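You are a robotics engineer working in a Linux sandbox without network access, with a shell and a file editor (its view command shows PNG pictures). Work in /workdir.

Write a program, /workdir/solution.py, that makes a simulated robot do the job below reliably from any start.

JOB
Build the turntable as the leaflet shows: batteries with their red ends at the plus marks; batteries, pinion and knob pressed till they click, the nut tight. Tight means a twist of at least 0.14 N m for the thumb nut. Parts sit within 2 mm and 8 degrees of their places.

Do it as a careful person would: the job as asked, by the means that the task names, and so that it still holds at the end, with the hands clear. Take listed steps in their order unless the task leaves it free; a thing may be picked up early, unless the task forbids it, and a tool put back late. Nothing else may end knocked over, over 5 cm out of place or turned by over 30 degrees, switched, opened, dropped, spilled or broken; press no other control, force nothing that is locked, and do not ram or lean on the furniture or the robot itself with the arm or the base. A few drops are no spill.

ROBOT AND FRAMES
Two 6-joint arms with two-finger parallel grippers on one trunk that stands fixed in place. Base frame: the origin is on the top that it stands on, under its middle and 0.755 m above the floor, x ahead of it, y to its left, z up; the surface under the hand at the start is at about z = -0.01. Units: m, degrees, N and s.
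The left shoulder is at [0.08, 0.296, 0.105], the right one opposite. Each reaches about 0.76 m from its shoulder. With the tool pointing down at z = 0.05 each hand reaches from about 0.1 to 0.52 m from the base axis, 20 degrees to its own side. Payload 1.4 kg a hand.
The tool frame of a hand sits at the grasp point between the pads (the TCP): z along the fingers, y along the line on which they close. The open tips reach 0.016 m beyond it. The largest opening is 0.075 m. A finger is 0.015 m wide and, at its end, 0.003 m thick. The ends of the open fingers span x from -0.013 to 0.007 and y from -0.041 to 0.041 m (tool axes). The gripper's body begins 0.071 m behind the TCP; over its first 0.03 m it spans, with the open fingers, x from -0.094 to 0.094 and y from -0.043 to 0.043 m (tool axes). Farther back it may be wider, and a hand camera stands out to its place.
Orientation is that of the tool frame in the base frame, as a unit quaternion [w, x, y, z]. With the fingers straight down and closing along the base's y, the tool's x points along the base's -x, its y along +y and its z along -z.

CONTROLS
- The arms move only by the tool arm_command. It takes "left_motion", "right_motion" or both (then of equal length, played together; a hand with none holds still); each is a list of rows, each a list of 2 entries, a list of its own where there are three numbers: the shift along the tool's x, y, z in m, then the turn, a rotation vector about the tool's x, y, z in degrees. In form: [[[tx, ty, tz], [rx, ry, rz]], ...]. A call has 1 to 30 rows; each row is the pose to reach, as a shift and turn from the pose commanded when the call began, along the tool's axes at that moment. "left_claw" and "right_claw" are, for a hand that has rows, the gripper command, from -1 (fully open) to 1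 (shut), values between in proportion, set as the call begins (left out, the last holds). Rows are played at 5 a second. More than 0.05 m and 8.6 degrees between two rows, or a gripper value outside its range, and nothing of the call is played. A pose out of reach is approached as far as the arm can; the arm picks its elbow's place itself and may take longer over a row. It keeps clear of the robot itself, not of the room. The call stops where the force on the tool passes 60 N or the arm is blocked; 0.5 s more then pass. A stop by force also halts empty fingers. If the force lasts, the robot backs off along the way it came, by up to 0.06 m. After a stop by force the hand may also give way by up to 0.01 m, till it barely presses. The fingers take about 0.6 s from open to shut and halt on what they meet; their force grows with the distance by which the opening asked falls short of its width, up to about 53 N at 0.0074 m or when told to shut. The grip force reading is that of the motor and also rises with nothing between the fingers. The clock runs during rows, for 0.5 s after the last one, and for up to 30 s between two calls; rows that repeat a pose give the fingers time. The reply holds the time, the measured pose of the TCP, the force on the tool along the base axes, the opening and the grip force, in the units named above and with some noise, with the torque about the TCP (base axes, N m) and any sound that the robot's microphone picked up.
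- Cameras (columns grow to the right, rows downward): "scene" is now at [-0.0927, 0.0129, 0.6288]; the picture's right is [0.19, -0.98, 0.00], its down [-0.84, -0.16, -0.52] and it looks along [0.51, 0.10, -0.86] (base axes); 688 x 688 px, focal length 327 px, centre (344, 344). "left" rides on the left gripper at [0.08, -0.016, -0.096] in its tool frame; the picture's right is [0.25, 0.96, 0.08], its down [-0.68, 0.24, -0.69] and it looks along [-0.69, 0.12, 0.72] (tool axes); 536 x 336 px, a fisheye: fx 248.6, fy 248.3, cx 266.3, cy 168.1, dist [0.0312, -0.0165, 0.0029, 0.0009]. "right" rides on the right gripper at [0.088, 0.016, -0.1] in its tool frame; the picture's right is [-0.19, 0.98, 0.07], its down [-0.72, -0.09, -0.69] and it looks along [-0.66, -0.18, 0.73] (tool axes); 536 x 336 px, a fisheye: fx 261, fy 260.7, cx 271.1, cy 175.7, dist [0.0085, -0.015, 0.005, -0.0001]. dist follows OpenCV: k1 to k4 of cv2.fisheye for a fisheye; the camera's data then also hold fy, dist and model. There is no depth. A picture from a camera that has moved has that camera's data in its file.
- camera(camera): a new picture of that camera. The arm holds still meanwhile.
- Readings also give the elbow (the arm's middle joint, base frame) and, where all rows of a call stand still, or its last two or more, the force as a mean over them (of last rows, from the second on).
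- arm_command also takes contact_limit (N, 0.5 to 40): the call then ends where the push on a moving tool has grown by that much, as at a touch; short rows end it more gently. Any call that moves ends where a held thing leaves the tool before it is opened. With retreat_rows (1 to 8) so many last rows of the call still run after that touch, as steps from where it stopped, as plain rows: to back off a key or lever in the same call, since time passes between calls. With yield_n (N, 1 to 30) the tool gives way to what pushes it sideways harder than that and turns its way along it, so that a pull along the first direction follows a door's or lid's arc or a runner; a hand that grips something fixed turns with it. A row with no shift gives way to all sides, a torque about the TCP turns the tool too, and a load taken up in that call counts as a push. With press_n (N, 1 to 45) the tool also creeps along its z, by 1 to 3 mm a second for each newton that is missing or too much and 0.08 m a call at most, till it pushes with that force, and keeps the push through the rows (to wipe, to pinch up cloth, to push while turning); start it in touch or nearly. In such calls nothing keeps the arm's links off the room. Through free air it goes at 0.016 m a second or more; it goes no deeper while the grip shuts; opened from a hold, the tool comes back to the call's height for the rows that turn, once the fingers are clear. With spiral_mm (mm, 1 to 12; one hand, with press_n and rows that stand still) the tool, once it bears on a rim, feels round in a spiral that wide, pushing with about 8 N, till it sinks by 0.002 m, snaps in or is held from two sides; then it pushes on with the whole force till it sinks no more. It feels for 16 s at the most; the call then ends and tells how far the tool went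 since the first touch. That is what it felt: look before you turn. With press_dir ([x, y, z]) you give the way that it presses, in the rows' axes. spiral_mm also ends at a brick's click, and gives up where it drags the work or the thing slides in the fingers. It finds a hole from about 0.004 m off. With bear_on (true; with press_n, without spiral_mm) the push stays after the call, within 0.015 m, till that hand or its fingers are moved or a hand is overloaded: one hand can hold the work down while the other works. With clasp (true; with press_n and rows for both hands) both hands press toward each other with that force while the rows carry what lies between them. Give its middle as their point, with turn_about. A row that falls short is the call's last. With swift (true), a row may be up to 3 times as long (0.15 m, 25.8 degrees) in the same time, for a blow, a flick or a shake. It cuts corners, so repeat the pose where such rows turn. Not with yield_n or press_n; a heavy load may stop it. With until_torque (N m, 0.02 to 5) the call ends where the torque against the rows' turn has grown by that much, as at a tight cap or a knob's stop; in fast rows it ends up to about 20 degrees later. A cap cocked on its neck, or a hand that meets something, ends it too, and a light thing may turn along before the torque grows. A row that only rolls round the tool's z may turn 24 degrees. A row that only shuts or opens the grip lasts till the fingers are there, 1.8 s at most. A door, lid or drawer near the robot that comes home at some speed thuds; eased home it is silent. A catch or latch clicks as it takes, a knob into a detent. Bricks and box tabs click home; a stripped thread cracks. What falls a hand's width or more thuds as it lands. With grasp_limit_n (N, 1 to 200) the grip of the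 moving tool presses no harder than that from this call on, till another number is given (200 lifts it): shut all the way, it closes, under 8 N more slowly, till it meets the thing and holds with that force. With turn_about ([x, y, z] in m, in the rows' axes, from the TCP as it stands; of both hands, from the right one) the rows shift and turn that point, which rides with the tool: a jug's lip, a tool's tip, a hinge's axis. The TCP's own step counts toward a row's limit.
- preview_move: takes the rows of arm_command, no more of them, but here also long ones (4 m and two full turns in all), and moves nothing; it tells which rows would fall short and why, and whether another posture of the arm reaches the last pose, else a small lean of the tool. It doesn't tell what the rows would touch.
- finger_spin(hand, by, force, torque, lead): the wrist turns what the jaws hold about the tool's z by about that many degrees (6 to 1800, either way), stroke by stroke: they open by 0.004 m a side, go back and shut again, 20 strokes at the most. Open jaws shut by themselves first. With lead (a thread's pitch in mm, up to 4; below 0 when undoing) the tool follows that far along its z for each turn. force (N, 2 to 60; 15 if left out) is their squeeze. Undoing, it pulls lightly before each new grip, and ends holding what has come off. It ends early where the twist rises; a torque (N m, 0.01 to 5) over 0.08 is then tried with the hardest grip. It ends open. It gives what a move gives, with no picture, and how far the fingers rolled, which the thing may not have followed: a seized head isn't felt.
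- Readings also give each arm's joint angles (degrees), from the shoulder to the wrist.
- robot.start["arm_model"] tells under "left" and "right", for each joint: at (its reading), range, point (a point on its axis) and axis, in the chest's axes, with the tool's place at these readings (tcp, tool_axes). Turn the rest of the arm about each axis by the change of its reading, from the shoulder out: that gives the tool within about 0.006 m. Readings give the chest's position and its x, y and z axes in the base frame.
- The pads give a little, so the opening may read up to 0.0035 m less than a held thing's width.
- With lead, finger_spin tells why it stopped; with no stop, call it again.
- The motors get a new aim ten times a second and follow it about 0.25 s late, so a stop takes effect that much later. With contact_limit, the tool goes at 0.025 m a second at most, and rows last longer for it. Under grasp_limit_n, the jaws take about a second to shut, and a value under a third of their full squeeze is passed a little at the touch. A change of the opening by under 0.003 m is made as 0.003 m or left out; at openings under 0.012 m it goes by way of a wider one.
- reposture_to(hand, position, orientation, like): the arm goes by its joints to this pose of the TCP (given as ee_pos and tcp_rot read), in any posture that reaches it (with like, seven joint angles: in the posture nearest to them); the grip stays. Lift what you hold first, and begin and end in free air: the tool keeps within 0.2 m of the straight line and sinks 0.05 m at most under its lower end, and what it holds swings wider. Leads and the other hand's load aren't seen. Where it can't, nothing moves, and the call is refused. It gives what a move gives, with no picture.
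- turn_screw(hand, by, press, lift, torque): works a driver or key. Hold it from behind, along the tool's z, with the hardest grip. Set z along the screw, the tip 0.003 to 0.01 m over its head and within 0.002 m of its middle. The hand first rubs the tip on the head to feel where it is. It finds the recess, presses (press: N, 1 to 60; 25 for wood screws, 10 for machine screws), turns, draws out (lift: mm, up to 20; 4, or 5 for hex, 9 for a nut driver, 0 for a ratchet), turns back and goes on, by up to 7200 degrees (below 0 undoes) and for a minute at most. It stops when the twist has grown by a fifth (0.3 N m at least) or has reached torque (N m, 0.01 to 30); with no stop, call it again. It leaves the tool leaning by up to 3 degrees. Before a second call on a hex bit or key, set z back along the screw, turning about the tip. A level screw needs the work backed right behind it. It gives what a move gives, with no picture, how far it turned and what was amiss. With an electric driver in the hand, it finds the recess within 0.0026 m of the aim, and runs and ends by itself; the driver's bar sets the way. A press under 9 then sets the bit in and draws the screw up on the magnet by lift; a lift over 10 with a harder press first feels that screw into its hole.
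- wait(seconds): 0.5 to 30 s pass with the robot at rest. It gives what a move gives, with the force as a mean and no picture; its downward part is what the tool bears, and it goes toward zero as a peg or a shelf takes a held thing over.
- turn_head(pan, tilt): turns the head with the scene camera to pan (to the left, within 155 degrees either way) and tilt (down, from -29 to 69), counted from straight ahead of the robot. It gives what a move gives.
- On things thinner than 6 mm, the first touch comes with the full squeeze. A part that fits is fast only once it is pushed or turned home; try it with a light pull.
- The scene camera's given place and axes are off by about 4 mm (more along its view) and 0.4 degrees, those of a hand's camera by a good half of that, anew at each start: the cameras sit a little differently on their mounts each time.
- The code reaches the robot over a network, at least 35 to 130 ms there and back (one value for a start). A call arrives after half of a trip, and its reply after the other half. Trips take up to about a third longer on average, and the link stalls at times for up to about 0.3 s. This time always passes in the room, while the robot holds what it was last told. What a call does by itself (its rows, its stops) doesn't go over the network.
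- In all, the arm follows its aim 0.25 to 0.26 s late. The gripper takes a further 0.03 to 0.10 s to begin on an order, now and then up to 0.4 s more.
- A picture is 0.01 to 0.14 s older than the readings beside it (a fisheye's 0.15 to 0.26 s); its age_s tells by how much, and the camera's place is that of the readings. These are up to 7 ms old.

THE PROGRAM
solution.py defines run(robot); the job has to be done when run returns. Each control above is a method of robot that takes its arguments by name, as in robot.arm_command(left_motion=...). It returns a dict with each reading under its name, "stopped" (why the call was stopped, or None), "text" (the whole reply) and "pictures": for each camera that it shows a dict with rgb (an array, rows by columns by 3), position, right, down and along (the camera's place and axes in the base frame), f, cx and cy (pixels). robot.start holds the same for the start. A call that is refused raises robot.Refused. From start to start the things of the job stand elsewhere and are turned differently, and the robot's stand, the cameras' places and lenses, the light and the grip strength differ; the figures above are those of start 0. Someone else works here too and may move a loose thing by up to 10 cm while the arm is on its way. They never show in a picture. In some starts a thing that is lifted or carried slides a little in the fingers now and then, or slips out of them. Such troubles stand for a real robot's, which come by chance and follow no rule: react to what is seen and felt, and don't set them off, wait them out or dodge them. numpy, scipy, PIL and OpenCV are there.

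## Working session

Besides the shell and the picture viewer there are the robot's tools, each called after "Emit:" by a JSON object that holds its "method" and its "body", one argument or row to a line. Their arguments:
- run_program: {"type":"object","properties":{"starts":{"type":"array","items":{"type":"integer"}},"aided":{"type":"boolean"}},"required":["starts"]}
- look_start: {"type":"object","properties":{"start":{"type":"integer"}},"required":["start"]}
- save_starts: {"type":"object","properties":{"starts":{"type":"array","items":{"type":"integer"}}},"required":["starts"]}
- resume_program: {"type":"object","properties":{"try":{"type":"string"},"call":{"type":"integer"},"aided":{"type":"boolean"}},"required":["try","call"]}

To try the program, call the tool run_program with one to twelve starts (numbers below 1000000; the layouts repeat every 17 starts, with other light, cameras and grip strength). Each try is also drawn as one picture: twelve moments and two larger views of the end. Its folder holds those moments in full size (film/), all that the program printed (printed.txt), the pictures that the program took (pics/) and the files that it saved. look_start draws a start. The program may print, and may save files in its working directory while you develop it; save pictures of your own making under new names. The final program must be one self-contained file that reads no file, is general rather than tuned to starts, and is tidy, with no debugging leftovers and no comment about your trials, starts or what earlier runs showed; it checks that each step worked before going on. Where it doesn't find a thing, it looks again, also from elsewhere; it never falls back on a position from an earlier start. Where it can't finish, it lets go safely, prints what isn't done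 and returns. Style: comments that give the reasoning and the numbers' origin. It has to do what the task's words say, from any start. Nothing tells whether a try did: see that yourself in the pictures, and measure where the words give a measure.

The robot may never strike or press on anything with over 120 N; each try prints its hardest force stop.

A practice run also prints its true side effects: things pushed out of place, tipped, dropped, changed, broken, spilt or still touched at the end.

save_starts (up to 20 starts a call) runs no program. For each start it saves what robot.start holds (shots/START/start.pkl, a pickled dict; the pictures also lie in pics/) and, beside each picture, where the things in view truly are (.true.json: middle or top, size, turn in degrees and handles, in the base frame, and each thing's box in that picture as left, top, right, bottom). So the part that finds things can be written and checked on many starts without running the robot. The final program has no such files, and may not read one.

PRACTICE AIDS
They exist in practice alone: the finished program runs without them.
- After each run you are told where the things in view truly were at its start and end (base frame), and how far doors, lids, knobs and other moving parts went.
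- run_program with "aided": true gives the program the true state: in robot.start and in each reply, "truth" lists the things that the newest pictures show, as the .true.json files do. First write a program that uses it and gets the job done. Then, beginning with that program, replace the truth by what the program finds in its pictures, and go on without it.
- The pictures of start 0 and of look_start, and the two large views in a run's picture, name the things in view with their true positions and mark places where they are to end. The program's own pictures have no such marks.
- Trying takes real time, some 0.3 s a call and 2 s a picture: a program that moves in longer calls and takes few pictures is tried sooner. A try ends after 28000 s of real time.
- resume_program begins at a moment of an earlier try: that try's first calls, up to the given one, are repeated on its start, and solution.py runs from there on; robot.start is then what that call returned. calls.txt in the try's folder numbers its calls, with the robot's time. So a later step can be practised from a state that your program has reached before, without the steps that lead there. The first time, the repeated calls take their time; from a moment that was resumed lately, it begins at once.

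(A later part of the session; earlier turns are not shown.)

```bash
cd /workdir && cat src/85_* src/90_* src/95_*
```

```text
# ----------------------------------------------------------------------------
# Picking parts up and putting them down.
# ----------------------------------------------------------------------------

def see_loose(room, part, picture, slide, doubt=None):
    """Corrects a part's pose by a picture, and returns the doubt that is left."""
    if doubt is None:
        doubt = part.spread(6, 2, 1, 5) if room.is_flat_under(part) else part.spread(8, 6, 4, 5)
    fit = sight(room, part, picture, doubt, slide)
    mark = mark_of(room, part, fit, picture)
    log('loose', part.kind.name, (fit.pose[:3, 3] - part.pose[:3, 3]) * 1e3, difference(part.pose, fit.pose)[3:], round(fit.support, 2), fit.count, 'mark', round(mark, 2)); show('loose', room, part, fit.pose, picture)
    if mark < 0.27:
        raise Missing(part)
    part.pose = fit.pose
    # From one place of the arm to the next, its errors change a little.
    return fit.doubt + part.spread(1.2, 1.2, 0.2, 1)


def see_load(arm, picture):
    """Corrects the held part's pose in the fingers. Along the line of sight one picture tells
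    little, so the part is taken to be about as it was gripped, unless it has plainly slid."""
    def fit_round(grip, deviations, slide):
        arm.held.pose = arm.pose @ grip
        return sight(arm.room, arm.held, picture, wobble(deviations, shift(z=-PINCH) @ grip), slide)

    fit = fit_round(arm.first_grip, [1.5, 0.7, 1, 0.5, 1, 0.5], 0)
    if fit.support < 0.75:
        moved = max((fit_round(arm.grip, [3, 0.7, 4, 0.5, 8, 0.5], slide) for slide in (0, 18)),
                    key=lambda each: each.support)
        log('slid?', round(moved.support, 2), moved.count, difference(fit.pose, moved.pose))
        if moved.support > fit.support + 0.2:
            fit, arm.first_grip = moved, inverse(arm.pose) @ moved.pose
    arm.held.pose, arm.grip = fit.pose, inverse(arm.pose) @ fit.pose
    log('load', arm.held.kind.name, arm.grip[:3, 3] * 1e3, arm.grip[:3, 2], difference(arm.first_grip, arm.grip), round(fit.support, 2), fit.count); show('load', arm.room, arm.held, fit.pose, picture)


def gripped(pose):
    """How a part at this pose in the tool frame comes to lie between the pads as they close."""
    axis = pose[:3, 2]
    pose = about(PINCH * UP, swing(axis, axis * [1, 0, 1])) @ pose
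    pose = pose @ turn(z=heading(pose[1, :3]) - 90)
    return shift(y=-pose[1, 3]) @ pose


def pick_up(arm, part, tool):
    room, kind = arm.room, part.kind
    hold, opening = inverse(part.pose) @ tool, opening_for(kind, part.pose, tool)

    def above(height, aside=0.0):
        return arm.links.raised(part.pose @ hold @ shift(y=aside), height)

    # A view from the side and one from straight above cross at the part, and so give its height.
    space = Space(arm)
    _, side_view = cheapest([(height / 60 + 0.05 / abs(y), above(height, y))
                             for height in (60, 80) for y in (-0.05, 0.05, -0.03, 0.03)],
                            lambda view: space.cost(view, opening, enough=0.02), CRAMPED)
    arm.travel(above(60) if side_view is None else side_view, opening)
    doubt = see_loose(room, part, arm.look(), 20)
    arm.travel(above(40))
    doubt = see_loose(room, part, arm.look(), 6, doubt)
    for _ in range(3):
        arm.settle(above(10 + kind.depth / 2), 1)
        # A last correction sideways would let the hand sag, so the way ends going down.
        for height in (4, 0):
            arm.slide(above(height))
        part.pose = sight(room, part, arm.look(), doubt).pose
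        log('at grasp', difference(above(0), arm.pose)); truth_of(room, part)
        if length(difference(above(0), arm.pose)[:3] * [1, 0.7, 1]) < 2.3:
            break
    arm.set_fingers(0, rows=5)
    if not arm.holds(kind):
        arm.set_fingers(opening)
        raise Missing(part)
    arm.held = part
    arm.grip = arm.first_grip = gripped(inverse(arm.pose) @ part.pose)
    arm.lift(50)
    see_load(arm, arm.look())


def best_release(arm, poses, spare, headroom, preference=lambda tool: 0):
    """Of some poses for the held part, the one that leaves the hand the most room."""
    kind = arm.held.kind
    options = [(cost + preference(tool), tool) for cost, tool in rated(arm.room, kind, poses @ inverse(arm.grip))]
    cost, tool = best_grasp(Space(arm), kind, options, lambda _: kind.width + spare, 3, headroom)
    if tool is None:
        raise Trouble(f"the hand has no room to let go of the {kind.name}")
    log('release', round(cost, 1), arm.links.joints(tool))
    return tool @ arm.grip


def let_go(arm, spare):
    part, arm.held = arm.held, None
    arm.set_fingers(part.kind.width + spare, rows=3)
    clear = arm.links.raised(arm.pose, 45)
    arm.lift(45)
    # The robot halts where a finger that still touched the part comes off it.
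    arm.settle(clear, 10)


def put_down(arm, stops):
    """Sets the held part on the table, at one of these poses."""
    part = arm.held
    pose = best_release(arm, np.vstack([stop @ spins_of(stop, part.kind is RED_GEAR) for stop in stops]), SPARE, 0)
    arm.travel(arm.links.raised(pose @ inverse(arm.grip), 50))
    see_load(arm, arm.look())
    for height in (25, 10):
        arm.slide(arm.links.raised(pose @ inverse(arm.grip), height))
    # A hand that still presses would jump down as it opens.
    arm.lift(arm.sink(25, 2))
    log('down', (part.pose[:3, 3] - pose[:3, 3]) * 1e3)
    part.pose = placed(pose, np.r_[part.pose[:2, 3], pose[2, 3]])
    let_go(arm, SPARE)
    see_loose(arm.room, part, arm.look(), 12)
    truth_of(arm.room, part)


# ----------------------------------------------------------------------------
# Building parts in.
# ----------------------------------------------------------------------------

# Friction leaves the tool up to 2 mm off its command, depending on the way it came. Coming the
# same way each time makes that error the same, so it can be taken out. Rows: mm up and sideways.
STROKE = ((10, 0), (16, 0), (17, 4), (14, 2), (11, 0), (8, 0), (5, 0), (2.5, 0), (0, 0), (0, 0))
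AIMS = np.mgrid[-4:4.1:0.25, -4:4.1:0.25].transpose(1, 2, 0)  # mm round where a seat is seen
PITCH = 1 * MM  # of the spindle's thread
TIGHT = 0.35  # N m: the 0.14 that is asked for, and on top twice the wrist's friction of 0.1


def see_housing(room, picture, slide=0):
    """Corrects the housing's pose, if the picture shows it well enough. Returns False if it should and doesn't."""
    doubt = spread(15, 3, 0.5, 5) if slide else spread(2, 2, 0.4, 0.4)
    before = room.housing.pose
    room.housing.pose = placed(turn(z=heading(before[:3, 0])), before[:3, 3])
    fit = sight(room, room.housing, picture, doubt, slide)
    seen = fit.support > 0.55 and fit.count > 40
    log('housing', difference(before, fit.pose), round(fit.support, 2), fit.count)
    room.place(room.housing, fit.pose if seen else before)
    return seen or fit.count <= 40


def see_hole(arm, picture):
    """Turns the held platter's frame to its square hole. The hole mirrors what is below it, so only the
    edges' directions are used: with their angles taken four times, all of a square's sides agree."""
    patch = np.mgrid[-11:11:0.25, -11:11:0.25, PLATTER.top:PLATTER.top + 1].T[0] * MM
    edges = edge_field(picture.sample(picture.pixels(apply(arm.held.pose, patch))))[length(patch[..., :2]) < 11 * MM]
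    spin = turn(z=np.angle((edges ** 2 / (abs(edges) + 1e-9)).sum(), deg=True) / 4)
    log('hole', heading(spin[:3, 0]), abs((edges ** 2 / (abs(edges) + 1e-9)).sum()) / abs(edges).sum(), heading((arm.held.pose @ spin)[:3, 0]) % 90); truth_of(arm.room, arm.held)
    arm.grip, arm.first_grip = arm.grip @ spin, arm.first_grip @ spin


class Fitting:
    """The work on one part, from when it is held over the housing till it sits."""

    def __init__(self, arm, seat):
        self.arm, self.seat, self.room, self.part = arm, seat, arm.room, arm.held
        poses = self.room.housing.pose @ seat.pose @ spins_of(seat.pose)
        if seat.kind is PLATTER:
            # Its square hole has to meet the red gear's square.
            see_hole(arm, arm.look())
            gear, = (part for part in self.room.parts if part.kind is RED_GEAR)
            poses = placed(gear.pose, poses[0, :3, 3]) @ spins_of(gear.pose, square=True)
        # The nut is brought with the wrist turned back, ready to run it on.
        pose = best_release(arm, poses, SPARE_AT_SEAT, seat.headroom,
                            lambda tool: (seat.kind is NUT) * ((arm.links.joints(tool)[5] - 90) / 50) ** 2)
        self.target = placed(inverse(self.room.housing.pose) @ pose, seat.pose[:3, 3])

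    def tool_at(self, height):
        """The tool's pose when the part's foot is this high (mm) in the housing, right over its seat."""
        return (self.room.housing.pose @ shift(z=(height - self.seat.place[2]) * MM) @ self.target
                @ inverse(self.arm.grip))

    def offset(self, height):
        """How far (mm) the part's foot is from that place, along the base's axes."""
        place = apply(self.room.housing.pose, np.r_[self.seat.place[:2], height] * MM)
        return (apply(self.part.pose, self.seat.foot) - place) / MM

    def measure(self):
        """Sees the part and the housing in one picture, so that the arm's errors drop out."""
        picture = self.arm.look()
        see_housing(self.room, picture)
        see_load(self.arm, picture)
        return picture

    def arrive(self):
        """Comes in higher than the spindle, and makes sure that the housing is still there."""
        def high_above():
            return self.arm.links.raised(self.tool_at(self.seat.approach), max(95 - self.seat.approach, 22))

        self.arm.travel(high_above())
        picture = self.arm.look()
        see_load(self.arm, picture)
        if self.seat.kind is PLATTER:
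            see_hole(self.arm, picture)
        if not (see_housing(self.room, picture) or see_housing(self.room, picture, slide=30)):
            raise Missing(self.room.housing)
        self.arm.settle(high_above(), 3)

    def stroke(self, move):
        end = shift(*move * MM) @ self.arm.pose
        sideways = unit(np.cross(UP, end[:3, 3] - self.arm.links.base))
        self.arm.play([shift(*(up * UP + aside * sideways) * MM) @ end for up, aside in STROKE])

    def enter(self, entry):
        """Pecks lightly at the likeliest places, till the part sinks below this height."""
        arm, depth = self.arm, min(4, (entry - self.seat.place[2]) / 2)
        arm.settle(self.tool_at(entry + 17), 1.2)
        self.stroke(-self.offset(entry + 4))
        self.measure()
        log('PECK hover', self.offset(entry))
        aim, move, belief = np.zeros(2), -self.offset(entry - 2), 1 / (1 + length(AIMS) ** 2) ** 2
        for _ in range(20):
            self.stroke(move)
            lag = arm.sink(self.offset(entry - depth - 1)[2], 1.7)
            sight_line = unit(self.part.middle - self.measure().eye)
            height = self.offset(entry)[2]
            log('PECK', aim, self.offset(entry), round(lag, 1), arm.force); truth_of(self.room, self.part)
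            if height < -depth or arm.clicked:
                return arm.lift(lag) if lag > 1 else None
            if lag >= 1.7 and height < 4:
                # It rests on the rim, whose height is known: that tells how far from the camera it is.
                self.part.pose = shift(*np.clip(-height, -2, 2) * MM * sight_line / sight_line[2]) @ self.part.pose
                arm.grip = arm.first_grip = inverse(arm.pose) @ self.part.pose
                belief *= 1 - 0.7 * np.exp(-2 * length(AIMS - self.offset(entry)[:2]) ** 2)
            last, aim = aim, AIMS.reshape(-1, 2)[cv2.GaussianBlur(belief, (0, 0), 2).argmax()]
            # Landings scatter by a millimetre, so only part of each miss is made good.
            move = np.r_[aim - last + 0.6 * (last - self.offset(entry)[:2]), lag]
        raise Trouble(f"the {self.part.kind.name} doesn't find its seat")

    def wiggle(self, twist):
        """Goes once round a small circle, twisting to and fro, to get the part past a step or teeth."""
        start, foot = self.arm.pose, apply(self.part.pose, self.seat.foot)
        self.arm.play([shift(*3 * MM * point) @ about(foot, turn(z=twist * point[1])) @ start
                       for point in np.tile(circle(8), (2, 1))] + [start] * 2)

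    def lower(self):
        """Lets the part slide down to its seat, and presses it home."""
        arm, seat = self.arm, self.seat
        height = seat.place[2]
        for _ in range(5):
            lag = arm.sink(self.offset(height - 4)[2], 3, lambda: -0.5 * self.offset(height)[:2])
            self.measure()
            log('LOWER', self.offset(height), round(lag, 1), arm.force); truth_of(self.room, self.part)
            if seat.clicks or self.offset(height)[2] < 2.5:
                break
            self.wiggle(8)
        arm.lift(lag)
        if seat.clicks or seat.kind in (MOTOR, POST):
            arm.press(apply(arm.grip, seat.foot), 15, 70 if seat.clicks else 10)
            log('PRESS', arm.clicked)

    def push_home(self):
        """Presses on the part's top, in case that the fingers that held it have met the housing first."""
        arm, tips = self.arm, 16 * MM * UP
        top = apply(self.room.housing.pose, self.seat.place * MM)
        top[2] = apply(self.part.pose, self.part.kind.skin)[:, 2].max()
        arm.set_fingers(4, rows=4)  # so the fingertips straddle a round back or a shaft
        for height in (15, 5):
            arm.settle(placed(arm.pose, top + height * MM * UP) @ shift(*-tips), 1)
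        arm.lift(arm.sink(12, 3))
        arm.press(tips, 15, 70)
        log('NOTE push_home', arm.clicked)
        arm.lift(30)
        arm.set_fingers(self.part.kind.width + SPARE)
        if not arm.clicked:
            raise Trouble(f"the {self.part.kind.name} doesn't click")

    def check(self):
        """Looks whether the part, let go of, sits where it should. A click is proof enough."""
        room, part, picture = self.room, self.part, self.arm.look()
        see_housing(room, picture)
        part.pose = room.housing.pose @ self.target
        seated = sight(room, part, picture, part.spread(0.7, 1, 2, 3))
        free = sight(room, part, picture, part.spread(0.7, 5, 2, 3), slide=10)
        fit = free if free.support > seated.support + 0.05 and free.pose[2, 3] > seated.pose[2, 3] else seated
        part.pose = fit.pose
        log('SEAT', part.kind.name, self.offset(self.seat.place[2]), difference(room.housing.pose @ self.target, fit.pose)[3:], round(fit.support, 2), fit.count); truth_of(room, part); show('seat', room, part, fit.pose, picture)
        if fit.support < 0.35 and not self.seat.clicks:
            raise Missing(part)
        if self.offset(self.seat.place[2])[2] > 2.5 and not self.seat.clicks:
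            raise Trouble(f"the {part.kind.name} sits too high")
        part.seat = self.target @ turn(z=difference(room.housing.pose @ self.target, fit.pose)[5])
        room.place(room.housing, room.housing.pose)

    def turn_nut(self, angle):
        """Turns the held nut clockwise. The light grip slips before the thread could strip.
        Returns whether the nut has come to bear."""
        arm, start, centre = self.arm, self.arm.pose, self.room.housing.pose[:3, 3]
        arm.set_fingers(0, rows=4, grasp_limit_n=15)
        arm.held = self.part
        rows = [about(centre, turn(z=-step)) @ shift(z=-PITCH * step / 360) @ start for step in steps(0, angle, 8)[1:]]
        return bool(arm.play(rows, until_torque=0.12)["stopped"])

    def tighten(self):
        """Twists the nut in small steps with the hardest grip. Returns whether it is tight."""
        arm, centre = self.arm, self.room.housing.pose[:3, 3]
        arm.set_fingers(0, rows=3, grasp_limit_n=200)
        twists = [0]
        while len(twists) < 16 and min(twists[-2:]) < TIGHT:
            # The last step is repeated in place, so that one noisy reading doesn't end it.
            arm.play([about(centre, turn(z=-0.7 * (twists[-1] < TIGHT))) @ arm.pose] * 3)
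            twists.append(arm.moment[2])
        log('TIGHT', np.array(twists))
        return min(twists[-2:]) >= TIGHT

    def screw_down(self):
        arm, links = self.arm, self.arm.links

        def hold(yaw):
            # Fingertips 7 mm above the nut's seat hold it well from the thread's top to its end.
            return placed(turn(z=yaw) @ DOWN, apply(self.room.housing.pose, (self.seat.place + 23 * UP) * MM))

        space = Space(arm)
        yaws = [links.yaw(hold(yaw)) for yaw in range(0, 360, 6) if space.cost(hold(yaw), 40) < 3]
        arm.sink(3, 2)
        for _ in range(24):
            # 12 degrees are kept for tightening, and a call has 30 rows.
            bears = self.turn_nut(np.clip(links.yaw(arm.pose) - min(yaws) - 12, 8, 240))
            log('NUT', min(yaws), max(yaws), bears, arm.moment)
            if bears and self.tighten():
                return
            arm.held = None
            arm.set_fingers(40, grasp_limit_n=200)
            arm.follow([hold(yaw) for yaw in np.linspace(links.yaw(arm.pose), max(yaws), 34)])
            see_housing(self.room, arm.look()); truth_of(self.room, self.part)
            arm.settle(hold(max(yaws)), 1)
        raise Trouble("the nut doesn't get tight")

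    def build_in(self):
        self.arrive()
        self.arm.clicked = False
        for entry in sorted({self.seat.approach, self.seat.entry}, reverse=True):
            self.enter(entry)
        if self.seat.kind is NUT:
            self.screw_down()
        else:
            self.lower()
        let_go(self.arm, SPARE_AT_SEAT)
        if self.seat.clicks and not self.arm.clicked:
            self.push_home()
        self.check()


# ----------------------------------------------------------------------------
# The job.
# ----------------------------------------------------------------------------

# Parts of plain colours are looked for first, so that the dull ones aren't mistaken for them.
KIT = (RED_GEAR, BLUE_GEAR, YELLOW_GEAR, *[BATTERY] * 3, *[POST] * 4, KNOB, NUT, MOTOR, PINION)


class Job:
    def __init__(self, robot):
        self.room = Room()
        self.arms = left, right = [Arm(robot, side, self.room) for side in ("left", "right")]
        left.other, right.other = right, left
        self.seats = leaflet_steps((1, 1, 1))  # those still to fill
        self.lost = []

    def prepare(self):
        room, arms = self.room, self.arms
        pictures = get_bearings(room, arms)
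        arms.sort(key=lambda arm: length(arm.links.base - room.housing.middle))
        pictures += survey(room, arms)
        plus_sides = find_plus_sides(room, pictures)
        room.housing.kind = Kind("housing", housing_solids(plus_sides))
        self.seats = leaflet_steps(plus_sides)
        for kind in KIT:
            find(room, arms, kind, pictures)

    def free_hands(self):
        """After trouble: draws the hands back, and puts down what they still hold."""
        for arm in self.arms:
            if arm.pose[2, 3] < 0.125:
                with contextlib.suppress(Trouble):
                    arm.lift(40)
            if arm.held:
                arm.set_fingers(0, rows=3, grasp_limit_n=200)
                if arm.holds(arm.held.kind):
                    put_down(arm, stopovers(self.room, self.arms, arm.held))
                else:
                    self.lost.append(arm.held)
                    arm.held = None

    def carry(self, seat):
        """Brings a part one leg nearer to its seat. Returns whether it sits."""
        leg = next_leg(self.room, self.arms, seat)
        pick_up(leg.arm, leg.part, leg.tool)
        if leg.stop is None:
            Fitting(leg.arm, seat).build_in()
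        else:
            put_down(leg.arm, [leg.stop])
        return leg.stop is None

    def fill(self, seat):
        troubled = False
        for _ in range(16):
            try:
                if troubled:
                    self.free_hands()
                while self.lost:
                    find_again(self.room, self.arms, self.lost[-1])
                    self.lost.pop()
                troubled = False
                checkpoint(seat.kind.name, self)
                if self.carry(seat):
                    return
            except Trouble as trouble:
                print(f"Trying again, as {trouble}.")
                log('TROUBLE', trouble); on_trouble()
                troubled = True
                if isinstance(trouble, Missing):
                    self.lost.append(trouble.part)
        raise Trouble(f"the {seat.kind.name} doesn't get into its place")

    def build(self):
        while self.seats:
            self.fill(self.seats[0])
            seat = self.seats.pop(0)
            if seat.kind is PLATTER:
                # From now on it hides most of the housing, so its edges have to stand in.
                housing = self.room.housing
                housing.kind = Kind("housing", housing.kind.solids + platter_solids(seat.place[2]))
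                self.room.parts = [part for part in self.room.parts if part.kind is not PLATTER]


def run(robot):
    job = Job(robot)
    try:
        job.prepare()
        job.build()
        print("The turntable is built.")
    except Trouble as trouble:
        print(f"Stopped, as {trouble}. Not built in:", ", ".join(seat.kind.name for seat in job.seats))
        with contextlib.suppress(Trouble):
            job.free_hands()
    for arm in job.arms:
        with contextlib.suppress(Trouble):
            arm.park()
```

```bash
cd /workdir && cp -r src dev/src_v7 && ls dev && cat dev/lib.py dev/hook.py dev/off.py dev/ed.py dev/build.py dev/stub dev/tbig.py
```

```text
__pycache__
ba.py
build.py
calib.pkl
cam0.py
core0.py
crop.py
ed.py
exp.py
exp2.py
fitf.py
fith.py
fith2.py
fitp.py
geo.py
gr.py
hook.py
housing.pkl
hz.py
k0.py
kin.py
l
lay.py
lg
li
lib.py
lp
mont.py
off.py
old_src
ov.py
press.py
recal.py
sfm.py
slices.py
sm.py
src_v2
src_v3
src_v4
src_v5
src_v6
src_v7
stiff.py
stub
t15.py
t16.py
t17.py
t18.py
tb.py
tbig.py
tf.py
tf.sh
tp.py
tt.py
v1.py
v2.py
# dev access to the sources as one namespace
import glob,os,sys,pickle,time,json
os.environ.setdefault('OPENBLAS_NUM_THREADS','1')
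for _f in sorted(glob.glob('/workdir/src/*.py'))+['/workdir/dev/hook.py']: exec(compile(open(_f).read(),_f,'exec'))
campose=camera_pose;readpose=read_pose
def spy(robot,n=0):
    global SPY
    SPY=Spy(robot,n);return SPY
def shots(f):
    f=open(f,'rb');out=[]
    while True:
        try: out.append(pickle.load(f))
        except Exception: return out
def save(f,rgb):
    if rgb.dtype!=np.uint8: rgb=np.clip(rgb*255,0,255).astype(np.uint8)
    cv2.imwrite(f,rgb[...,::-1] if rgb.ndim==3 else rgb)
def draw(pic,items,size=420,pad=14,box=None,text=None,both=False):
    """items: list of pixel arrays"""
    allp=np.vstack(items) if box is None else np.array(box,float)
    if not len(allp): allp=np.array([[0,0],[536,336]])
    c=(allp.min(0)+allp.max(0))/2;h=(allp.max(0)-allp.min(0)).max()/2+pad;k=size/(2*h)
    M=np.array([[k,0,size/2-k*c[0]],[0,k,size/2-k*c[1]]])
    im=np.clip(cv2.warpAffine(pic.smooth,M,(size,size),flags=cv2.INTER_CUBIC)*255,0,255).astype(np.uint8);raw=im.copy()
    for px,col in zip(items,[(0,255,0),(255,0,255),(0,255,255),(255,255,0)]*9):
        for p in px: cv2.circle(im,tuple(((p*k+M[:,2])*16).astype(int).tolist()),12,col,-1,cv2.LINE_AA,4)
    if text: cv2.putText(im,text,(3,14),0,.45,(255,255,0),1)
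    return np.hstack([raw,im]) if both else im
def tile(ims,cols):
    ims=list(ims)
    while len(ims)%cols: ims.append(np.zeros_like(ims[0]))
    return np.vstack([np.hstack(ims[k:k+cols]) for k in range(0,len(ims),cols)])
# dev harness: logging, call counting, checkpoints
import sys,pickle,time,os
np.set_printoptions(precision=2,suppress=True,linewidth=220)
_KNOWN=('t:','left_','right_','chest','left joints','right joints','head pan')
class Spy:
    def __init__(s,robot,n=0):
        s.r=robot;s.start=robot.start;s.Refused=robot.Refused;s.n=n;s.truth=robot.start.get('truth');s.log=open('log.txt','w',buffering=1);s.t=0;s.last=robot.start;s.shots=open('shots.pk','wb')
    def __getattr__(s,name):
        f=getattr(s.r,name)
        def call(**kw):
            d=f(**kw);s.n+=1
            if name=='camera':
                s.truth=d.get('truth');p=dict(d['pictures'][kw['camera']]);p.update(cam=kw['camera'],n=s.n,truth=s.truth,read={k:v for k,v in s.last.items() if k not in('pictures','truth','text')});pickle.dump(p,s.shots);s.shots.flush()
                print(f'  #{s.n} camera {kw["camera"]}',file=s.log);return d
            if name=='preview_move': print(f'  #{s.n} preview',d['text'].replace('\n',' | ')[:300],file=s.log);return d
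            s.last=d;s.t=d['t']
            side=kw.get('hand') or ('right' if 'right_motion' in kw else 'left');rows=kw.get(side+'_motion')
            o={k.replace(side+'_',''):(round(v,2) if isinstance(v,float) else np.round(v,2).tolist() if isinstance(v,list) else v) for k,v in kw.items() if 'motion' not in k}
            extra=' | '.join(l for l in d['text'].split('\n') if l and not l.startswith(_KNOWN) and not l.startswith('truth'))
            print(f'  #{s.n} t{d["t"]} {side[0]} {name if not rows else len(rows)}',np.round(np.array(rows[-1][0])*1e3,1) if rows else '',o or '','->',np.array(d[side+'_ee_pos'])*1e3,'F',d[side+'_wrist_force'],'w',round(d[side+'_gripper_width']*1e3,1),d[side+'_gripper_force'],d['stopped'] or '',extra[:400],file=s.log)
            return d
        return call
def log(*a): print(*a,file=SPY.log)
def true_pose_of(t,kind):
    if kind is BATTERY: return shift(*t['centre'])@turn(z=t['yaw'])@turn(y=90)@shift(z=-.025)
    h={'motor':32,'pinion':12,'blue gear':14,'yellow gear':14,'red gear':17.5,'ball post':45.5,'platter':22,'speed knob':16,'thumb nut':15}[kind.name]
    return shift(*t['centre'])@turn(z=t['yaw'])@shift(z=-h/2e3)
def overlay(name,pic,bodies,others=(),centre=None,half=70,size=560):
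    pts=[Outline(pic,b[0],b[1],[*others,*[c for c in bodies if c is not b]]).pixels for b in bodies]
    c=pic.pixels(np.array(centre));k=size/(2*half);M=np.array([[k,0,size/2-k*c[0]],[0,k,size/2-k*c[1]]])
    im=np.clip(cv2.warpAffine(pic.smooth,M,(size,size),flags=cv2.INTER_CUBIC)*255,0,255).astype(np.uint8)
    for px,col in zip(pts,[(0,255,0),(255,0,255),(0,255,255),(255,255,0)]*9):
        for p in px: cv2.circle(im,tuple(((p*k+M[:,2])*16).astype(int).tolist()),12,col,-1,cv2.LINE_AA,4)
    im=np.ascontiguousarray(im[::-1,::-1]);cv2.putText(im,f'{SPY.n} {name}',(3,14),0,.5,(255,255,0),1)
    cv2.imwrite(f'o{SPY.n:04d}_{name.replace(" ","_")}.jpg',im[...,::-1])
def checkpoint(tag,job):
    for a in job.arms: a.robot=None
    pickle.dump(job,open(f'ck{SPY.n}.pkl','wb'))
    for a in job.arms: a.robot=SPY
    log('CHECKPOINT',tag,SPY.n,'t',SPY.t,'cpu',round(time.process_time()),time.strftime('%H:%M:%S'))
    if len(job.seats)<=OPT.get('left',-1): raise Halt('enough')
OPT={}
class Halt(Exception): pass
def on_trouble():
    OPT['troubles']=OPT.get('troubles',99)-1
    if OPT['troubles']<0: raise Halt('troubles')
def show(name,room,part,pose,pic):
    h=room.housing
    overlay(name+' '+part.kind.name,pic,[(part.kind.solids,pose)]+([(h.kind.solids,h.pose)] if length(pose[:2,3]-h.pose[:2,3])<.14 else []),[pic.hand,*[b for b in room.beside(part) if b[0] is not h.kind.solids]],apply(pose,part.kind.middle),240 if part.kind is PLATTER else 70)
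def truth_of(room,part):
    c=[t for t in SPY.truth or [] if t['name']==part.kind.name]
    if c:
        t=min(c,key=lambda t:length(t['centre']-part.middle));h=[t for t in SPY.truth if t['name']=='turntable housing'];rel=''
        if h and length(np.array(t['centre'][:2])-h[0]['centre'][:2])<.15:
            y=heading(room.housing.pose[:3,0]);rel=apply(inverse(shift(*h[0]['centre'][:2],h[0]['foot_top_z'][0])@turn(z=y)),[*t['centre'][:2],t['foot_top_z'][0]])*1e3
        log('TRUTH',t['name'],t['centre'],t['yaw'],t['tilt'],'belief-true',((part.middle-t['centre'])*1e3).round(1),'foot in housing',rel)
def dev_run(robot,ck=None,**opt):
    import traceback
    OPT.update(opt)
    try:
        if ck:
            r=spy(robot,int(ck.split('ck')[-1][:-4]));job=pickle.load(open('/workdir/runs/'+ck,'rb'))
            for a in job.arms: a.robot=r;a.note(r.start)
            if 'fix' in opt: opt['fix'](job)
        else:
            job=Job(spy(robot));job.prepare()
        job.build();log('BUILT');print('built')
        for a in job.arms: a.park()
    except Exception as e:
        log(traceback.format_exc());print('ended',repr(e))
KINDS_BY_NAME={k.name:k for k in list(globals().values()) if isinstance(k,Kind)}
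def _kind(n): return KINDS_BY_NAME[n]
Kind.__reduce__=lambda s:(_kind,(s.name,)) if KINDS_BY_NAME[s.name] is s else (Kind,(s.name,s.solids,s.width,s.top,s.depth))

def _block_state(s,d):
    s.__dict__.update(d);s.bounds=np.r_[s.planes,np.c_[np.eye(3),-s.high],np.c_[-np.eye(3),s.low]]
Block.__setstate__=_block_state
Tube.mirrors=Block.mirrors=False
_ki=Kind.__init__;Kind.__init__=lambda s,*a:_ki(s,*a[:5]);Room.missed=[]
# offline helpers
import sys;sys.path.insert(0,'/workdir/dev')
import lib
from lib import *
class _S: log=open('/tmp/off.log','w',buffering=1);n=0;truth=None
lib.SPY=_S
def load(d,ck=None):
    f=sorted(glob.glob(d+'/ck*.pkl'),key=lambda f:int(f.split('ck')[-1][:-4]))[-1] if ck is None else f'{d}/ck{ck}.pkl'
    st=pickle.load(open(f,'rb'));sh=shots(d+'/shots.pk');T={}
    for s in sh:
        for t in s['truth'] or []:
            k=(t['name'],)+tuple(np.round(t['centre'],3))
            if not any(o[0]==k[0] and length(np.array(o[1:])-k[1:])<.005 for o in T): T[k]=t
    A={a.side:a for a in st['arms']}
    for a in st['arms']: a.rest=a.lookout(40 if a.side=='left' else 0)
    return st,A,sh,list(T.values())
def named(T,n): return [t for t in T if t['name']==n]
def true_housing(T):
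    h=named(T,'turntable housing')[0];l=named(T,'turntable leaflet')[0]
    yaw=heading(np.array(l['centre'])-h['centre'])-heading([.125,.3195])
    return shift(*h['centre'][:2],h['foot_top_z'][0])@turn(z=yaw)
def true_board(T): return true_housing(T)@shift(.05,-.043)
def dirs(n): return sorted(glob.glob(f'/workdir/runs/{n}_*'),key=lambda d:int(d.split('start')[1]))
def survey_data(d):
    st,A,sh,T=load(d);room=st['room'];room.parts=[room.board,Part(FEET,np.eye(4))]+[p for p in room.parts if p.kind.name in('housing','platter')]
    return st,A,room,T,[A[s['cam']].develop(s,s['read'][s['cam']+'_gripper_width']*1e3) for s in sh[2:]]
class Replay:
    """feeds recorded pictures back, for the steps up to the survey's end"""
def rebuild(d):
    """calibration from the recorded shots of a run"""
    sh=shots(d+'/shots.pk');room=Room();arms=[]
    class R: start=None
    for side in('left','right'):
        s=[s for s in sh if s['cam']==side][0];R.start=dict(s['read'],pictures={side:s});a=Arm(R,side,room);arms.append(a)
        a.look=lambda a=a,s=s:a.develop(s,a.width);calibrate_mount(a);del a.look;a.robot=None
    arms[0].other,arms[1].other=arms[::-1];A={a.side:a for a in arms}
    S=[(A[s['cam']],s) for s in sh[2:16]];find_board(room,developed(S))
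    for a in arms: balance_colours(a,developed(S,a))
    room.housing=find_big(room,HOUSING,developed(S));platter=find_big(room,PLATTER,developed(S));room.parts+=[room.housing,platter];sg=[]
    for i,s in enumerate(sh[16:38]):
        arm=A[s['cam']];part=platter if 10<=i<18 else room.housing;arm.reading=camera_pose(s)@inverse(arm.given_mount)
        fit=sight(room,part,arm.develop(s,75),spread(30,30,6,10),slide=40)
        if fit.support>.6 and fit.count>60:
            sg.append((arm,arm.reading,part,inverse(arm.pose)@fit.pose,np.linalg.inv(np.linalg.cholesky(fit.doubt+spread(1,1,.2,.2)))));solve_links(arms,sg)
    room.board.pose[2,3]=room.housing.pose[2,3];find_board(room,developed(S))
    pickle.dump(dict(arms=arms,room=room),open(d+'/ck999.pkl','wb'))
def survey_set(d):
    """room with only the big parts, arms, truth and the pictures up to the survey's end"""
    d='/workdir/runs/'+d;f=sorted(glob.glob(d+'/ck*.pkl'),key=lambda f:int(f.split('ck')[-1][:-4]))
    st=pickle.load(open(f[0],'rb'));n=int(f[0].split('ck')[-1][:-4])
    if isinstance(st,dict): st=pickle.load(open(f[-1],'rb'));n=9999
    else:
        st=dict(room=st.room,arms=st.arms)
        for l in open(d+'/log.txt'):
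            if l.startswith('  #'): n=int(l.split()[0][1:])
            if l.startswith('redness'): break
    sh=[s for s in shots(d+'/shots.pk') if s['n']<=n];T={}
    for s in sh:
        for t in s['truth'] or []:
            k=(t['name'],)+tuple(np.round(t['centre'],3))
            if not any(o[0]==k[0] and length(np.array(o[1:])-k[1:])<.005 for o in T): T[k]=t
    A={a.side:a for a in st['arms']};room=st['room']
    for a in st['arms']: a.rest=a.lookout(40 if a.side=='left' else 0)
    room.parts=[room.board,Part(FEET,np.eye(4))]+[p for p in room.parts if p.kind.name in('housing','platter')]
    return st,room,list(T.values()),[A[s['cam']].develop(s,s['read'][s['cam']+'_gripper_width']*1e3) for s in sh[2:]]
def sub(f,a,b):
    f=f if '/' in f else [g for g in __import__('glob').glob('/workdir/src/*.py') if f in g][0]
    s=open(f).read();assert a in s,(f,a);open(f,'w').write(s.replace(a,b))
def between(f,a,b,new):
    f=f if '/' in f else [g for g in __import__('glob').glob('/workdir/src/*.py') if f in g][0]
    s=open(f).read();i=s.index(a);j=s.index(b,i+1) if b else len(s);open(f,'w').write(s[:i]+new+s[j:])
# concatenates src into one tidy file without the dev calls, and lints it
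import ast,glob,re,sys,builtins
DEV={'log','show','truth_of','checkpoint','on_trouble'}
src='\n\n\n'.join(open(f).read().strip('\n') for f in sorted(glob.glob('/workdir/src/*.py')))+'\n'
lines=src.split('\n')
hits=[n for n in ast.walk(ast.parse(src)) if isinstance(n,ast.Expr) and isinstance(n.value,ast.Call) and getattr(n.value.func,'id','') in DEV]
for n in sorted(hits,key=lambda n:(n.lineno,n.col_offset),reverse=True):
    assert n.lineno==n.end_lineno
    l=lines[n.lineno-1].encode();a,b=l[:n.col_offset].decode(),l[n.end_col_offset:].decode()
    assert not b.strip(),l
    lines[n.lineno-1]=re.sub(r';\s*$','',a) if a.strip() else '\0'
out='\n'.join(l for l in lines if l!='\0')
tree=ast.parse(out)
names=[n for n in ast.walk(tree) if isinstance(n,ast.Name)]
loaded={n.id for n in names if isinstance(n.ctx,ast.Load)}|{n.attr for n in ast.walk(tree) if isinstance(n,ast.Attribute) and isinstance(n.ctx,ast.Load)}
defs={n.name for n in ast.walk(tree) if isinstance(n,(ast.FunctionDef,ast.ClassDef))}
stored={n.id for n in names if isinstance(n.ctx,ast.Store)}|defs|{a.arg for a in ast.walk(tree) if isinstance(a,ast.arg)}|{(a.asname or a.name) for a in ast.walk(tree) if isinstance(a,ast.alias)}|{h.name for h in ast.walk(tree) if isinstance(h,ast.ExceptHandler)}
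attrs={n.attr for n in ast.walk(tree) if isinstance(n,ast.Attribute) and isinstance(n.ctx,ast.Store)}
print('undefined',{n.id for n in names}-stored-set(dir(builtins)),'unused',(stored|attrs)-loaded-{'_','run','__init__',None})
for f in ast.walk(tree):
    if isinstance(f,ast.FunctionDef):
        ns=[n for n in ast.walk(f) if isinstance(n,ast.Name)]
        u=({n.id for n in ns if isinstance(n.ctx,ast.Store)}|{a.arg for a in f.args.args})-{n.id for n in ns if isinstance(n.ctx,ast.Load)}-{'_','self'}
        if u: print('unused in',f.name,u)
for i,l in enumerate(out.split('\n')):
    if len(l)>120: print('long',i+1,len(l),l.strip()[:50])
open(sys.argv[1] if len(sys.argv)>1 else '/workdir/solution.py','w').write(out);print(out.count('\n'),'lines')
#!/bin/bash
# stub "args for dev_run"
printf "import sys;sys.path.insert(0,'/workdir/dev');import lib\ndef run(robot): lib.dev_run(robot,$1)\n" > /workdir/solution.py
import sys;sys.path.insert(0,'/workdir/dev')
from off import *
def first_round(d):
    f=open(d+'/shots.pk','rb');sh=[pickle.load(f) for _ in range(16)];room=Room();arms=[]
    class R: start=None
    for side in('left','right'):
        s=[s for s in sh if s['cam']==side][0];R.start=dict(s['read'],pictures={side:s});a=Arm(R,side,room);arms.append(a)
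        a.look=lambda a=a,s=s:a.develop(s,a.width);calibrate_mount(a)
    A={a.side:a for a in arms};S=[(A[s['cam']],s) for s in sh[2:16]];find_board(room,developed(S))
    for a in arms: balance_colours(a,developed(S,a))
    return room,developed(S)
if __name__=='__main__':
    ims=[]
    for r in sys.argv[1:]:
        room,P=first_round('runs/'+r);old=sight;L=[]
        def sg(room,part,v,*a,**k):
            f=old(room,part,v,*a,**k);L.append((f,v));return f
        lib.sight=sg;print(r,bool(find_big(room,PLATTER,P)),np.array([f.support for f,v in L[:3]]),len(L),max([f.support for f,v in L[12:36]]or[0]));lib.sight=old
        ims+=[draw(v,[Outline(v,PLATTER.solids,f.pose,[v.hand]).pixels],430,text=f'{f.support:.2f}') for f,v in L[:3]]
    save('/tmp/a.png',tile(ims[:6],3))
```

```bash
cd /workdir && cat dev/lg dev/sm.py dev/tt.py; ls runs | tail -50; dev/lg 042_start29 935 1030 220 | head -80
```

```text
#!/bin/bash
# lg run from to [width]
awk -v a=$2 -v b=$3 '/^  #[0-9]+ /{n=substr($1,2)+0} n>=a&&n<=b' /workdir/runs/$1/log.txt | grep -v "camera\|^way 1\|^search" | sed 's/  */ /g;s/\[ /[/g' | cut -c1-${4:-170}
# compact summary of a run's log: one line a leg
import sys,re,glob
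def nums(s): return [float(x) for x in re.findall(r'-?\d+\.?\d*(?:e-?\d+)?',s)]
for d in sum([sorted(glob.glob('/workdir/runs/'+a+('' if 'start' in a else '_*'))) for a in sys.argv[1:]],[]):
    print('==',d.split('/')[-1]);o=[];pecks=0;sup=[];hs=[];last=None
    def flush():
        global o,pecks,sup,hs
        if o: print(*o,*([f'load{min(sup):.2f}'] if sup else []),*([f'hous{min(hs):.2f}'] if hs else []))
        o=[];pecks=0;sup=[];hs=[]
    for l in open(d+'/log.txt'):
        l=l.rstrip()
        if l.startswith('CHECKPOINT'): flush();m=re.match(r'CHECKPOINT (.*) (\d+) t (\S+) cpu (\d+)',l);o=[m[1],'#'+m[2]];last=l
        elif l.startswith('FIND') and not re.search(r'[a-z] 0 0\.[6-9]',l): o.append(' '.join(l.split('[')[0].split()[1:])+';')
        elif l.startswith('loose'): o.append('m'+l.split()[-1][1:])
        elif l.startswith('at grasp'): o.append('g')
        elif l.startswith('ends'): o.append('ends%.1f/%.1f'%tuple(nums(l.replace('float32','').replace('float64',''))[:2]))
        elif l.startswith('release'): o.append('rel'+l.split()[1])
        elif l.startswith('PECK ['): pecks+=1
        elif l.startswith(('LOWER','TROUBLE','NUT','SEAT')):
            if pecks: o.append(f'P{pecks}');pecks=0
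            if l[0]=='L': o.append(f'low{nums(l)[2]:.1f}')
            elif l[0]=='S': n=nums(l);o.append(f'SEAT{n[2]:.1f}/{n[-2]}')
            elif l[0]=='N': o.append('n')
            else: o.append(l[:90])
        elif l.startswith('load'): sup.append(nums(l)[-2])
        elif l.startswith('housing'): hs.append(nums(l)[-2])
        elif l.startswith('down'): o.append(f'down{nums(l)[2]:.1f}')
        elif l.startswith(('TIGHT','BUILT','Traceback','NOTE')): o.append(l[:120])
        elif 'heard' in l: o.append('<'+l.split('heard:')[1].strip()[:30]+' F'+str(nums(l.split(' F ')[1])[2])+'>')
        elif 'out of reach,' in l: o.append('OOR'+l.split()[0])
        elif 'leant' in l: o.append('LEANT'+l.split()[0])
    flush();print(last)
# marks of the true parts, by their ingredients
import sys;sys.path.insert(0,'/workdir/dev')
from off import *
from multiprocessing import Pool
SETS=['030_start%d'%n for n in (12,15,18,20,23,26,34,47)]+['039_start%d'%n for n in (0,3,12,13,15,24,31,43)]+['035_start3','035_start5']
def true_parts(room,T,P):
    out=[]
    for kind in dict.fromkeys(KIT):
        for t in named(T,kind.name):
            c=np.array(t['centre'])
            if kind is BATTERY: gs=[true_pose_of(dict(t,yaw=t['yaw']+f),kind) for f in(0,180)]
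            elif t.get('tilt',0)>60: gs=[shift(*c)@turn(z=y)@turn(y=90)@shift(*-kind.middle) for y in range(0,360,20)]
            else: gs=[true_pose_of(t,kind)]
            ps=[Part(kind,g) for g in gs];V=near_views(P,c);ms=[rate(room,p,V) for p in ps];out.append((max(ms),ps[np.argmax(ms)],t))
    return out
def one(r):
    try: st,room,T,P=survey_set(r)
    except Exception as e: print(r,e);return []
    o=[]
    for m,p,t in true_parts(room,T,P):
        for v in near_views(P,p.middle):
            fit=sight(room,p,v,p.spread(3,1,2,2),6);k=p.kind
            core=apply(fit.pose,k.middle+0.7*(k.skin[::1+len(k.skin)//80]-k.middle));rays=unit(core-v.eye);_,col=cast_rays([(k.solids,fit.pose)],v.eye,rays);s=v.sees(core)
            o.append((r,k.name,m,fit.support,resemblance(room,p,fit.pose,v),fit.count,v.colours_at(core)[s],col[s]))
    return o
if __name__=='__main__':
    R=sum(Pool(2).map(one,SETS,1),[]);pickle.dump(R,open('/tmp/tt.pkl','wb'))
    for k in dict.fromkeys(KIT):
        a=np.array([e[2:6] for e in R if e[1]==k.name]);print(k.name,len(a),*[n+str(np.percentile(a[:,i],[0,5,25,50])) for i,n in enumerate(('mark','sup','res','cnt'))])
        seen=np.vstack([e[6] for e in R if e[1]==k.name]);want=np.vstack([e[7] for e in R if e[1]==k.name])
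        for w in np.unique(want[~np.isnan(want[:,0])],axis=0):
            s=seen[(want==w).all(1)]
            if len(s)>.04*len(seen): l=np.log(s.clip(0)+.06);print('    ',w,len(s),np.exp(np.median(l,0))-.06,'shade sd',l.mean(1).std().round(2),'hue sd',length((l-l.mean(1)[:,None]).std(0)).round(2))
029_start11
029_start12
029_start13
029_start14
029_start3
029_start4
029_start5
029_start6
029_start7
029_start9
030_start12
030_start15
030_start18
030_start20
030_start23
030_start26
030_start34
030_start4
030_start47
030_start7
031_start12
032_start1
032_start15
033_start1
033_start15
034_start1
034_start15
035_start1
035_start15
035_start3
035_start5
036_start1
037_start1
038_start1
039_start0
039_start12
039_start13
039_start15
039_start24
039_start3
039_start31
039_start43
040_start24
041_start43
042_start29
042_start38
042_start41
042_start48
042_start51
042_start64
 #935 t1426.7 l 2 [-1.4 0.5 6.1] -> [180.4 113.2 58.1] F [-0.1, -0.7, 31.0] w 18.6 54.0 heard: snap
 #936 t1428.8 l 7 [12.8 -3.6 -41.1] -> [181.3 112.7 62.4] F [0.1, 1.3, 1.4] w 18.6 54.1 
PRESS True
 #937 t1430.1 l 3 [0. 0. 0.] {'claw': 0.33} -> [180.6 113.4 61.4] F [-0.5, 0.9, -0.6] w 24.6 0.1 
 #938 t1431.5 l 4 [1.5 -1.1 -45. ] -> [180.3 115.6 103.3] F [0.3, 0.1, -1.3] w 24.6 0.0 
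housing [-1.06 1.63 0.6 0. 0.2 -0.06] 0.59 582
SEAT speed knob [0.34 -0.28 0.33] [-0.47 -0.35 0. ] 0.79 43
TRUTH speed knob [0.179, 0.107, 0.051] -158.0 0 belief-true [0.3 -2. 0.5] foot in housing [-83.91 -89.04 42. ]
CHECKPOINT thumb nut 939 t 1431.5 cpu 312 03:10:04
plan thumb nut [115.3 -360.54 2.89] inf []
 #940 preview right hand would fall short: row 1, 2 (row 1: the arm would meet the robot's body; short by 0.095 m and 5.0 degrees; no clear posture reaches the last pose from here; it does with the tool turned by [17.0, 
 #941 preview right hand would fall short: row 1, 2 (row 1: the arm would meet the robot's body; short by 0.094 m and 7.0 degrees; no clear posture reaches the last pose from here; it does with the tool turned by [15.0, 
 #942 preview right hand would fall short: row 1, 2 (row 1: the arm would meet the robot's body; short by 0.08 m and 6.0 degrees; no clear posture reaches the last pose from here; it does with the tool turned by [16.0, 2
 #943 preview right hand would fall short: row 1, 2 (row 1: the arm would meet the robot's body; short by 0.078 m and 8.0 degrees; no clear posture reaches the last pose from here; it does with the tool turned by [7.0, 1
 #944 preview right hand would fall short: row 1, 2 (row 1: the arm would meet the robot's body; short by 0.077 m and 9.0 degrees; no clear posture reaches the last pose from here; it does with the tool turned by [5.0, 1
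 #945 preview right hand would fall short: row 1, 2 (row 1: the arm would meet the robot's body; short by 0.06 m and 7.0 degrees; no clear posture reaches the last pose from here; it does with the tool turned by [-3.0, 3
 #946 preview right hand would fall short: row 1, 2 (row 1: the arm would meet the robot's body; short by 0.061 m and 8.0 degrees; no clear posture reaches the last pose from here; it does with the tool turned by [15.0, 
 #947 preview right hand would fall short: row 1, 2 (row 1: the arm would meet the robot's body; short by 0.061 m and 9.0 degrees; no clear posture reaches the last pose from here; it does with the tool turned by [13.0, 
 #948 preview right hand would fall short: row 1, 2 (row 1: the arm would meet the robot's body; short by 0.059 m and 10.0 degrees; no clear posture reaches the last pose from here; it does with the tool turned by [12.0,
 #949 preview right hand would fall short: row 1, 2 (row 1: the arm would meet the robot's body; short by 0.057 m and 10.0 degrees; no clear posture reaches the last pose from here; it does with the tool turned by [3.0, 
 #950 preview right hand would fall short: row 1, 2 (row 1: the arm would meet the robot's body; short by 0.039 m and 7.0 degrees; no clear posture reaches the last pose from here; it does with the tool turned by [6.0, 1
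 #951 preview right hand would fall short: row 1, 2 (row 1: the arm would meet the robot's body; short by 0.041 m and 8.0 degrees; no clear posture reaches the last pose from here; it does with the tool turned by [5.0, 1
 #952 preview right hand would fall short: row 1, 2 (row 1: the arm would meet the robot's body; short by 0.042 m and 9.0 degrees; no clear posture reaches the last pose from here; it does with the tool turned by [4.0, 1
 #953 preview right hand would fall short: row 1, 2 (row 1: the arm would meet the robot's body; short by 0.04 m and 10.0 degrees; no clear posture reaches the last pose from here; it does with the tool turned by [10.0, 
 #954 preview right hand would fall short: row 1, 2 (row 1: the arm would meet the robot's body; short by 0.04 m and 10.0 degrees; no clear posture reaches the last pose from here; it does with the tool turned by [10.0, 
plan thumb nut [115.3 -360.54 2.89] inf []
 #955 preview right hand would fall short: row 1, 2 (row 1: the arm would meet the robot's body; short by 0.095 m and 5.0 degrees; no clear posture reaches the last pose from here; it does with the tool turned by [17.0, 
 #956 preview right hand would fall short: row 1, 2 (row 1: the arm would meet the robot's body; short by 0.094 m and 7.0 degrees; no clear posture reaches the last pose from here; it does with the tool turned by [15.0, 
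 #957 preview right hand would fall short: row 1, 2 (row 1: the arm would meet the robot's body; short by 0.08 m and 6.0 degrees; no clear posture reaches the last pose from here; it does with the tool turned by [16.0, 2
 #958 preview right hand would fall short: row 1, 2 (row 1: the arm would meet the robot's body; short by 0.078 m and 8.0 degrees; no clear posture reaches the last pose from here; it does with the tool turned by [7.0, 1
 #959 preview right hand would fall short: row 1, 2 (row 1: the arm would meet the robot's body; short by 0.077 m and 9.0 degrees; no clear posture reaches the last pose from here; it does with the tool turned by [5.0, 1
 #960 preview right hand would fall short: row 1, 2 (row 1: the arm would meet the robot's body; short by 0.06 m and 7.0 degrees; no clear posture reaches the last pose from here; it does with the tool turned by [-3.0, 3
 #961 preview right hand would fall short: row 1, 2 (row 1: the arm would meet the robot's body; short by 0.061 m and 8.0 degrees; no clear posture reaches the last pose from here; it does with the tool turned by [15.0, 
 #962 preview right hand would fall short: row 1, 2 (row 1: the arm would meet the robot's body; short by 0.061 m and 9.0 degrees; no clear posture reaches the last pose from here; it does with the tool turned by [13.0, 
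 #963 preview right hand would fall short: row 1, 2 (row 1: the arm would meet the robot's body; short by 0.059 m and 10.0 degrees; no clear posture reaches the last pose from here; it does with the tool turned by [12.0,
 #964 preview right hand would fall short: row 1, 2 (row 1: the arm would meet the robot's body; short by 0.057 m and 10.0 degrees; no clear posture reaches the last pose from here; it does with the tool turned by [3.0, 
 #965 preview right hand would fall short: row 1, 2 (row 1: the arm would meet the robot's body; short by 0.039 m and 7.0 degrees; no clear posture reaches the last pose from here; it does with the tool turned by [6.0, 1
 #966 preview right hand would fall short: row 1, 2 (row 1: the arm would meet the robot's body; short by 0.041 m and 8.0 degrees; no clear posture reaches the last pose from here; it does with the tool turned by [5.0, 1
 #967 preview right hand would fall short: row 1, 2 (row 1: the arm would meet the robot's body; short by 0.042 m and 9.0 degrees; no clear posture reaches the last pose from here; it does with the tool turned by [4.0, 1
 #968 preview right hand would fall short: row 1, 2 (row 1: the arm would meet the robot's body; short by 0.04 m and 10.0 degrees; no clear posture reaches the last pose from here; it does with the tool turned by [10.0, 
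 #969 preview right hand would fall short: row 1, 2 (row 1: the arm would meet the robot's body; short by 0.04 m and 10.0 degrees; no clear posture reaches the last pose from here; it does with the tool turned by [10.0, 
 #970 preview right hand would fall short: row 1, 2 (row 1: the arm would meet the other arm; short by 0.189 m and 80.0 degrees; another posture of the arm reaches the last pose)
 #971 preview right hand would fall short: row 1, 2 (row 1: the arm would meet the other arm; short by 0.192 m and 84.0 degrees; another posture of the arm reaches the last pose)
 #972 preview right hand would fall short: row 1, 2 (row 1: the arm would meet the other arm; short by 0.187 m and 97.0 degrees; no clear posture reaches the last pose from here; it does with the tool turned by [11.0, -2
 #973 preview right hand would fall short: row 1, 2 (row 1: the arm would meet the other arm; short by 0.19 m and 102.0 degrees; another posture of the arm reaches the last pose)
 #974 preview right hand would fall short: row 1, 2 (row 1: the arm would meet the other arm; short by 0.192 m and 107.0 degrees; another posture of the arm reaches the last pose)
 #975 preview right hand would fall short: row 1, 2 (row 1: joint 6 at its end (1 is at the shoulder); short by 0.145 m and 79.0 degrees; another posture of the arm reaches the last pose)
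 #976 preview right hand would fall short: row 1, 2 (row 1: the arm would meet the other arm; short by 0.145 m and 52.0 degrees; no clear posture reaches the last pose from here; it does with the tool turned by [3.0, -12
 #977 preview right hand would fall short: row 1, 2 (row 1: the arm would meet the other arm; short by 0.148 m and 56.0 degrees; another posture of the arm reaches the last pose)
 #978 preview right hand would fall short: row 1, 2 (row 1: the arm would meet the other arm; short by 0.143 m and 69.0 degrees; another posture of the arm reaches the last pose)
 #979 preview right hand would fall short: row 1, 2 (row 1: the arm would meet the other arm; short by 0.144 m and 73.0 degrees; another posture of the arm reaches the last pose)
 #980 preview right hand would fall short: row 1, 2 (row 1: the arm would meet the other arm; short by 0.148 m and 78.0 degrees; another posture of the arm reaches the last pose)
 #981 preview right hand would fall short: row 1, 2 (row 1: joint 6 at its end (1 is at the shoulder); short by 0.108 m and 64.0 degrees; another posture of the arm reaches the last pose)
 #982 preview right hand would fall short: row 1, 2 (row 1: the arm would meet the other arm; short by 0.162 m and 58.0 degrees; another posture of the arm reaches the last pose)
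 #983 preview right hand would fall short: row 1, 2 (row 1: the arm would meet the other arm; short by 0.164 m and 62.0 degrees; another posture of the arm reaches the last pose)
 #984 preview every row is in reach
 #985 preview every row is in reach
 #986 preview every row is in reach
 #987 preview every row is in reach
 #988 preview every row is in reach
 #989 preview every row is in reach
 #990 preview every row is in reach
 #991 preview every row is in reach
 #992 preview every row is in reach
 #993 preview every row is in reach
 #994 preview every row is in reach
 #995 preview every row is in reach
 #996 preview every row is in reach
 #997 preview every row is in reach
 #998 preview every row is in reach
 #999 preview every row is in reach
plan thumb nut [115.3 -360.54 2.89] 37.7 [[115.0, -361.0, -4.0], (1, 36, 13), [140.0, -70.0, -9.0], (0, 0.0, 10.0), [267.0, 190.0, 77.0]]
 #1000 t1449.0 l 16 [236.7 202.6 -38.1] -> [217.5 424. 153.4] F [0.3, 0.2, 1.0] w 24.6 0.2 
 #1001 t1452.2 r 11 [115. -78.6 73.2] {'claw': -0.12} -> [143.8 -378.6 83.4] F [0.7, -0.3, 1.3] w 41.6 0.0 
loose thumb nut [4.74 3.32 1.02] [0.2 -0.34 -0.03] 0.97 29 mark 0.74
 #1003 t1453.7 r 2 [-14.5 12.5 13.7] -> [138.2 -369.7 64.3] F [0.8, -1.6, -0.4] w 41.6 0.0 
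loose thumb nut [0.81 0.21 -0.12] [0.06 0.04 0. ] 1.0 33 mark 0.87
 #1005 t1454.9 r 3 [-14.8 18.4 21.1] -> [130.1 -360.2 46.5] F [-0.1, -0.4, 1.0] w 41.6 0.1 right hand out of reach, approached as far as the arm can: row 2 (row 2: the arm would meet the robot's body; short by 0.009 m an
 #1006 t1455.8 r 2 [-4.4 5.3 7. ] -> [130.1 -360.3 46.6] F [0.0, -1.2, 0.1] w 41.6 0.0 right hand out of reach, approached as far as the arm can: row 1 (row 1: the arm would meet the robot's body; short by 0.01 m and 0.0
 #1007 t1456.6 r 2 [-4.5 5.3 7. ] -> [130.1 -360.3 46.6] F [0.1, -1.1, -0.9] w 41.6 0.1 right hand out of reach, approached as far as the arm can: row 1 (row 1: the arm would meet the robot's body; short by 0.009 m and 0
```

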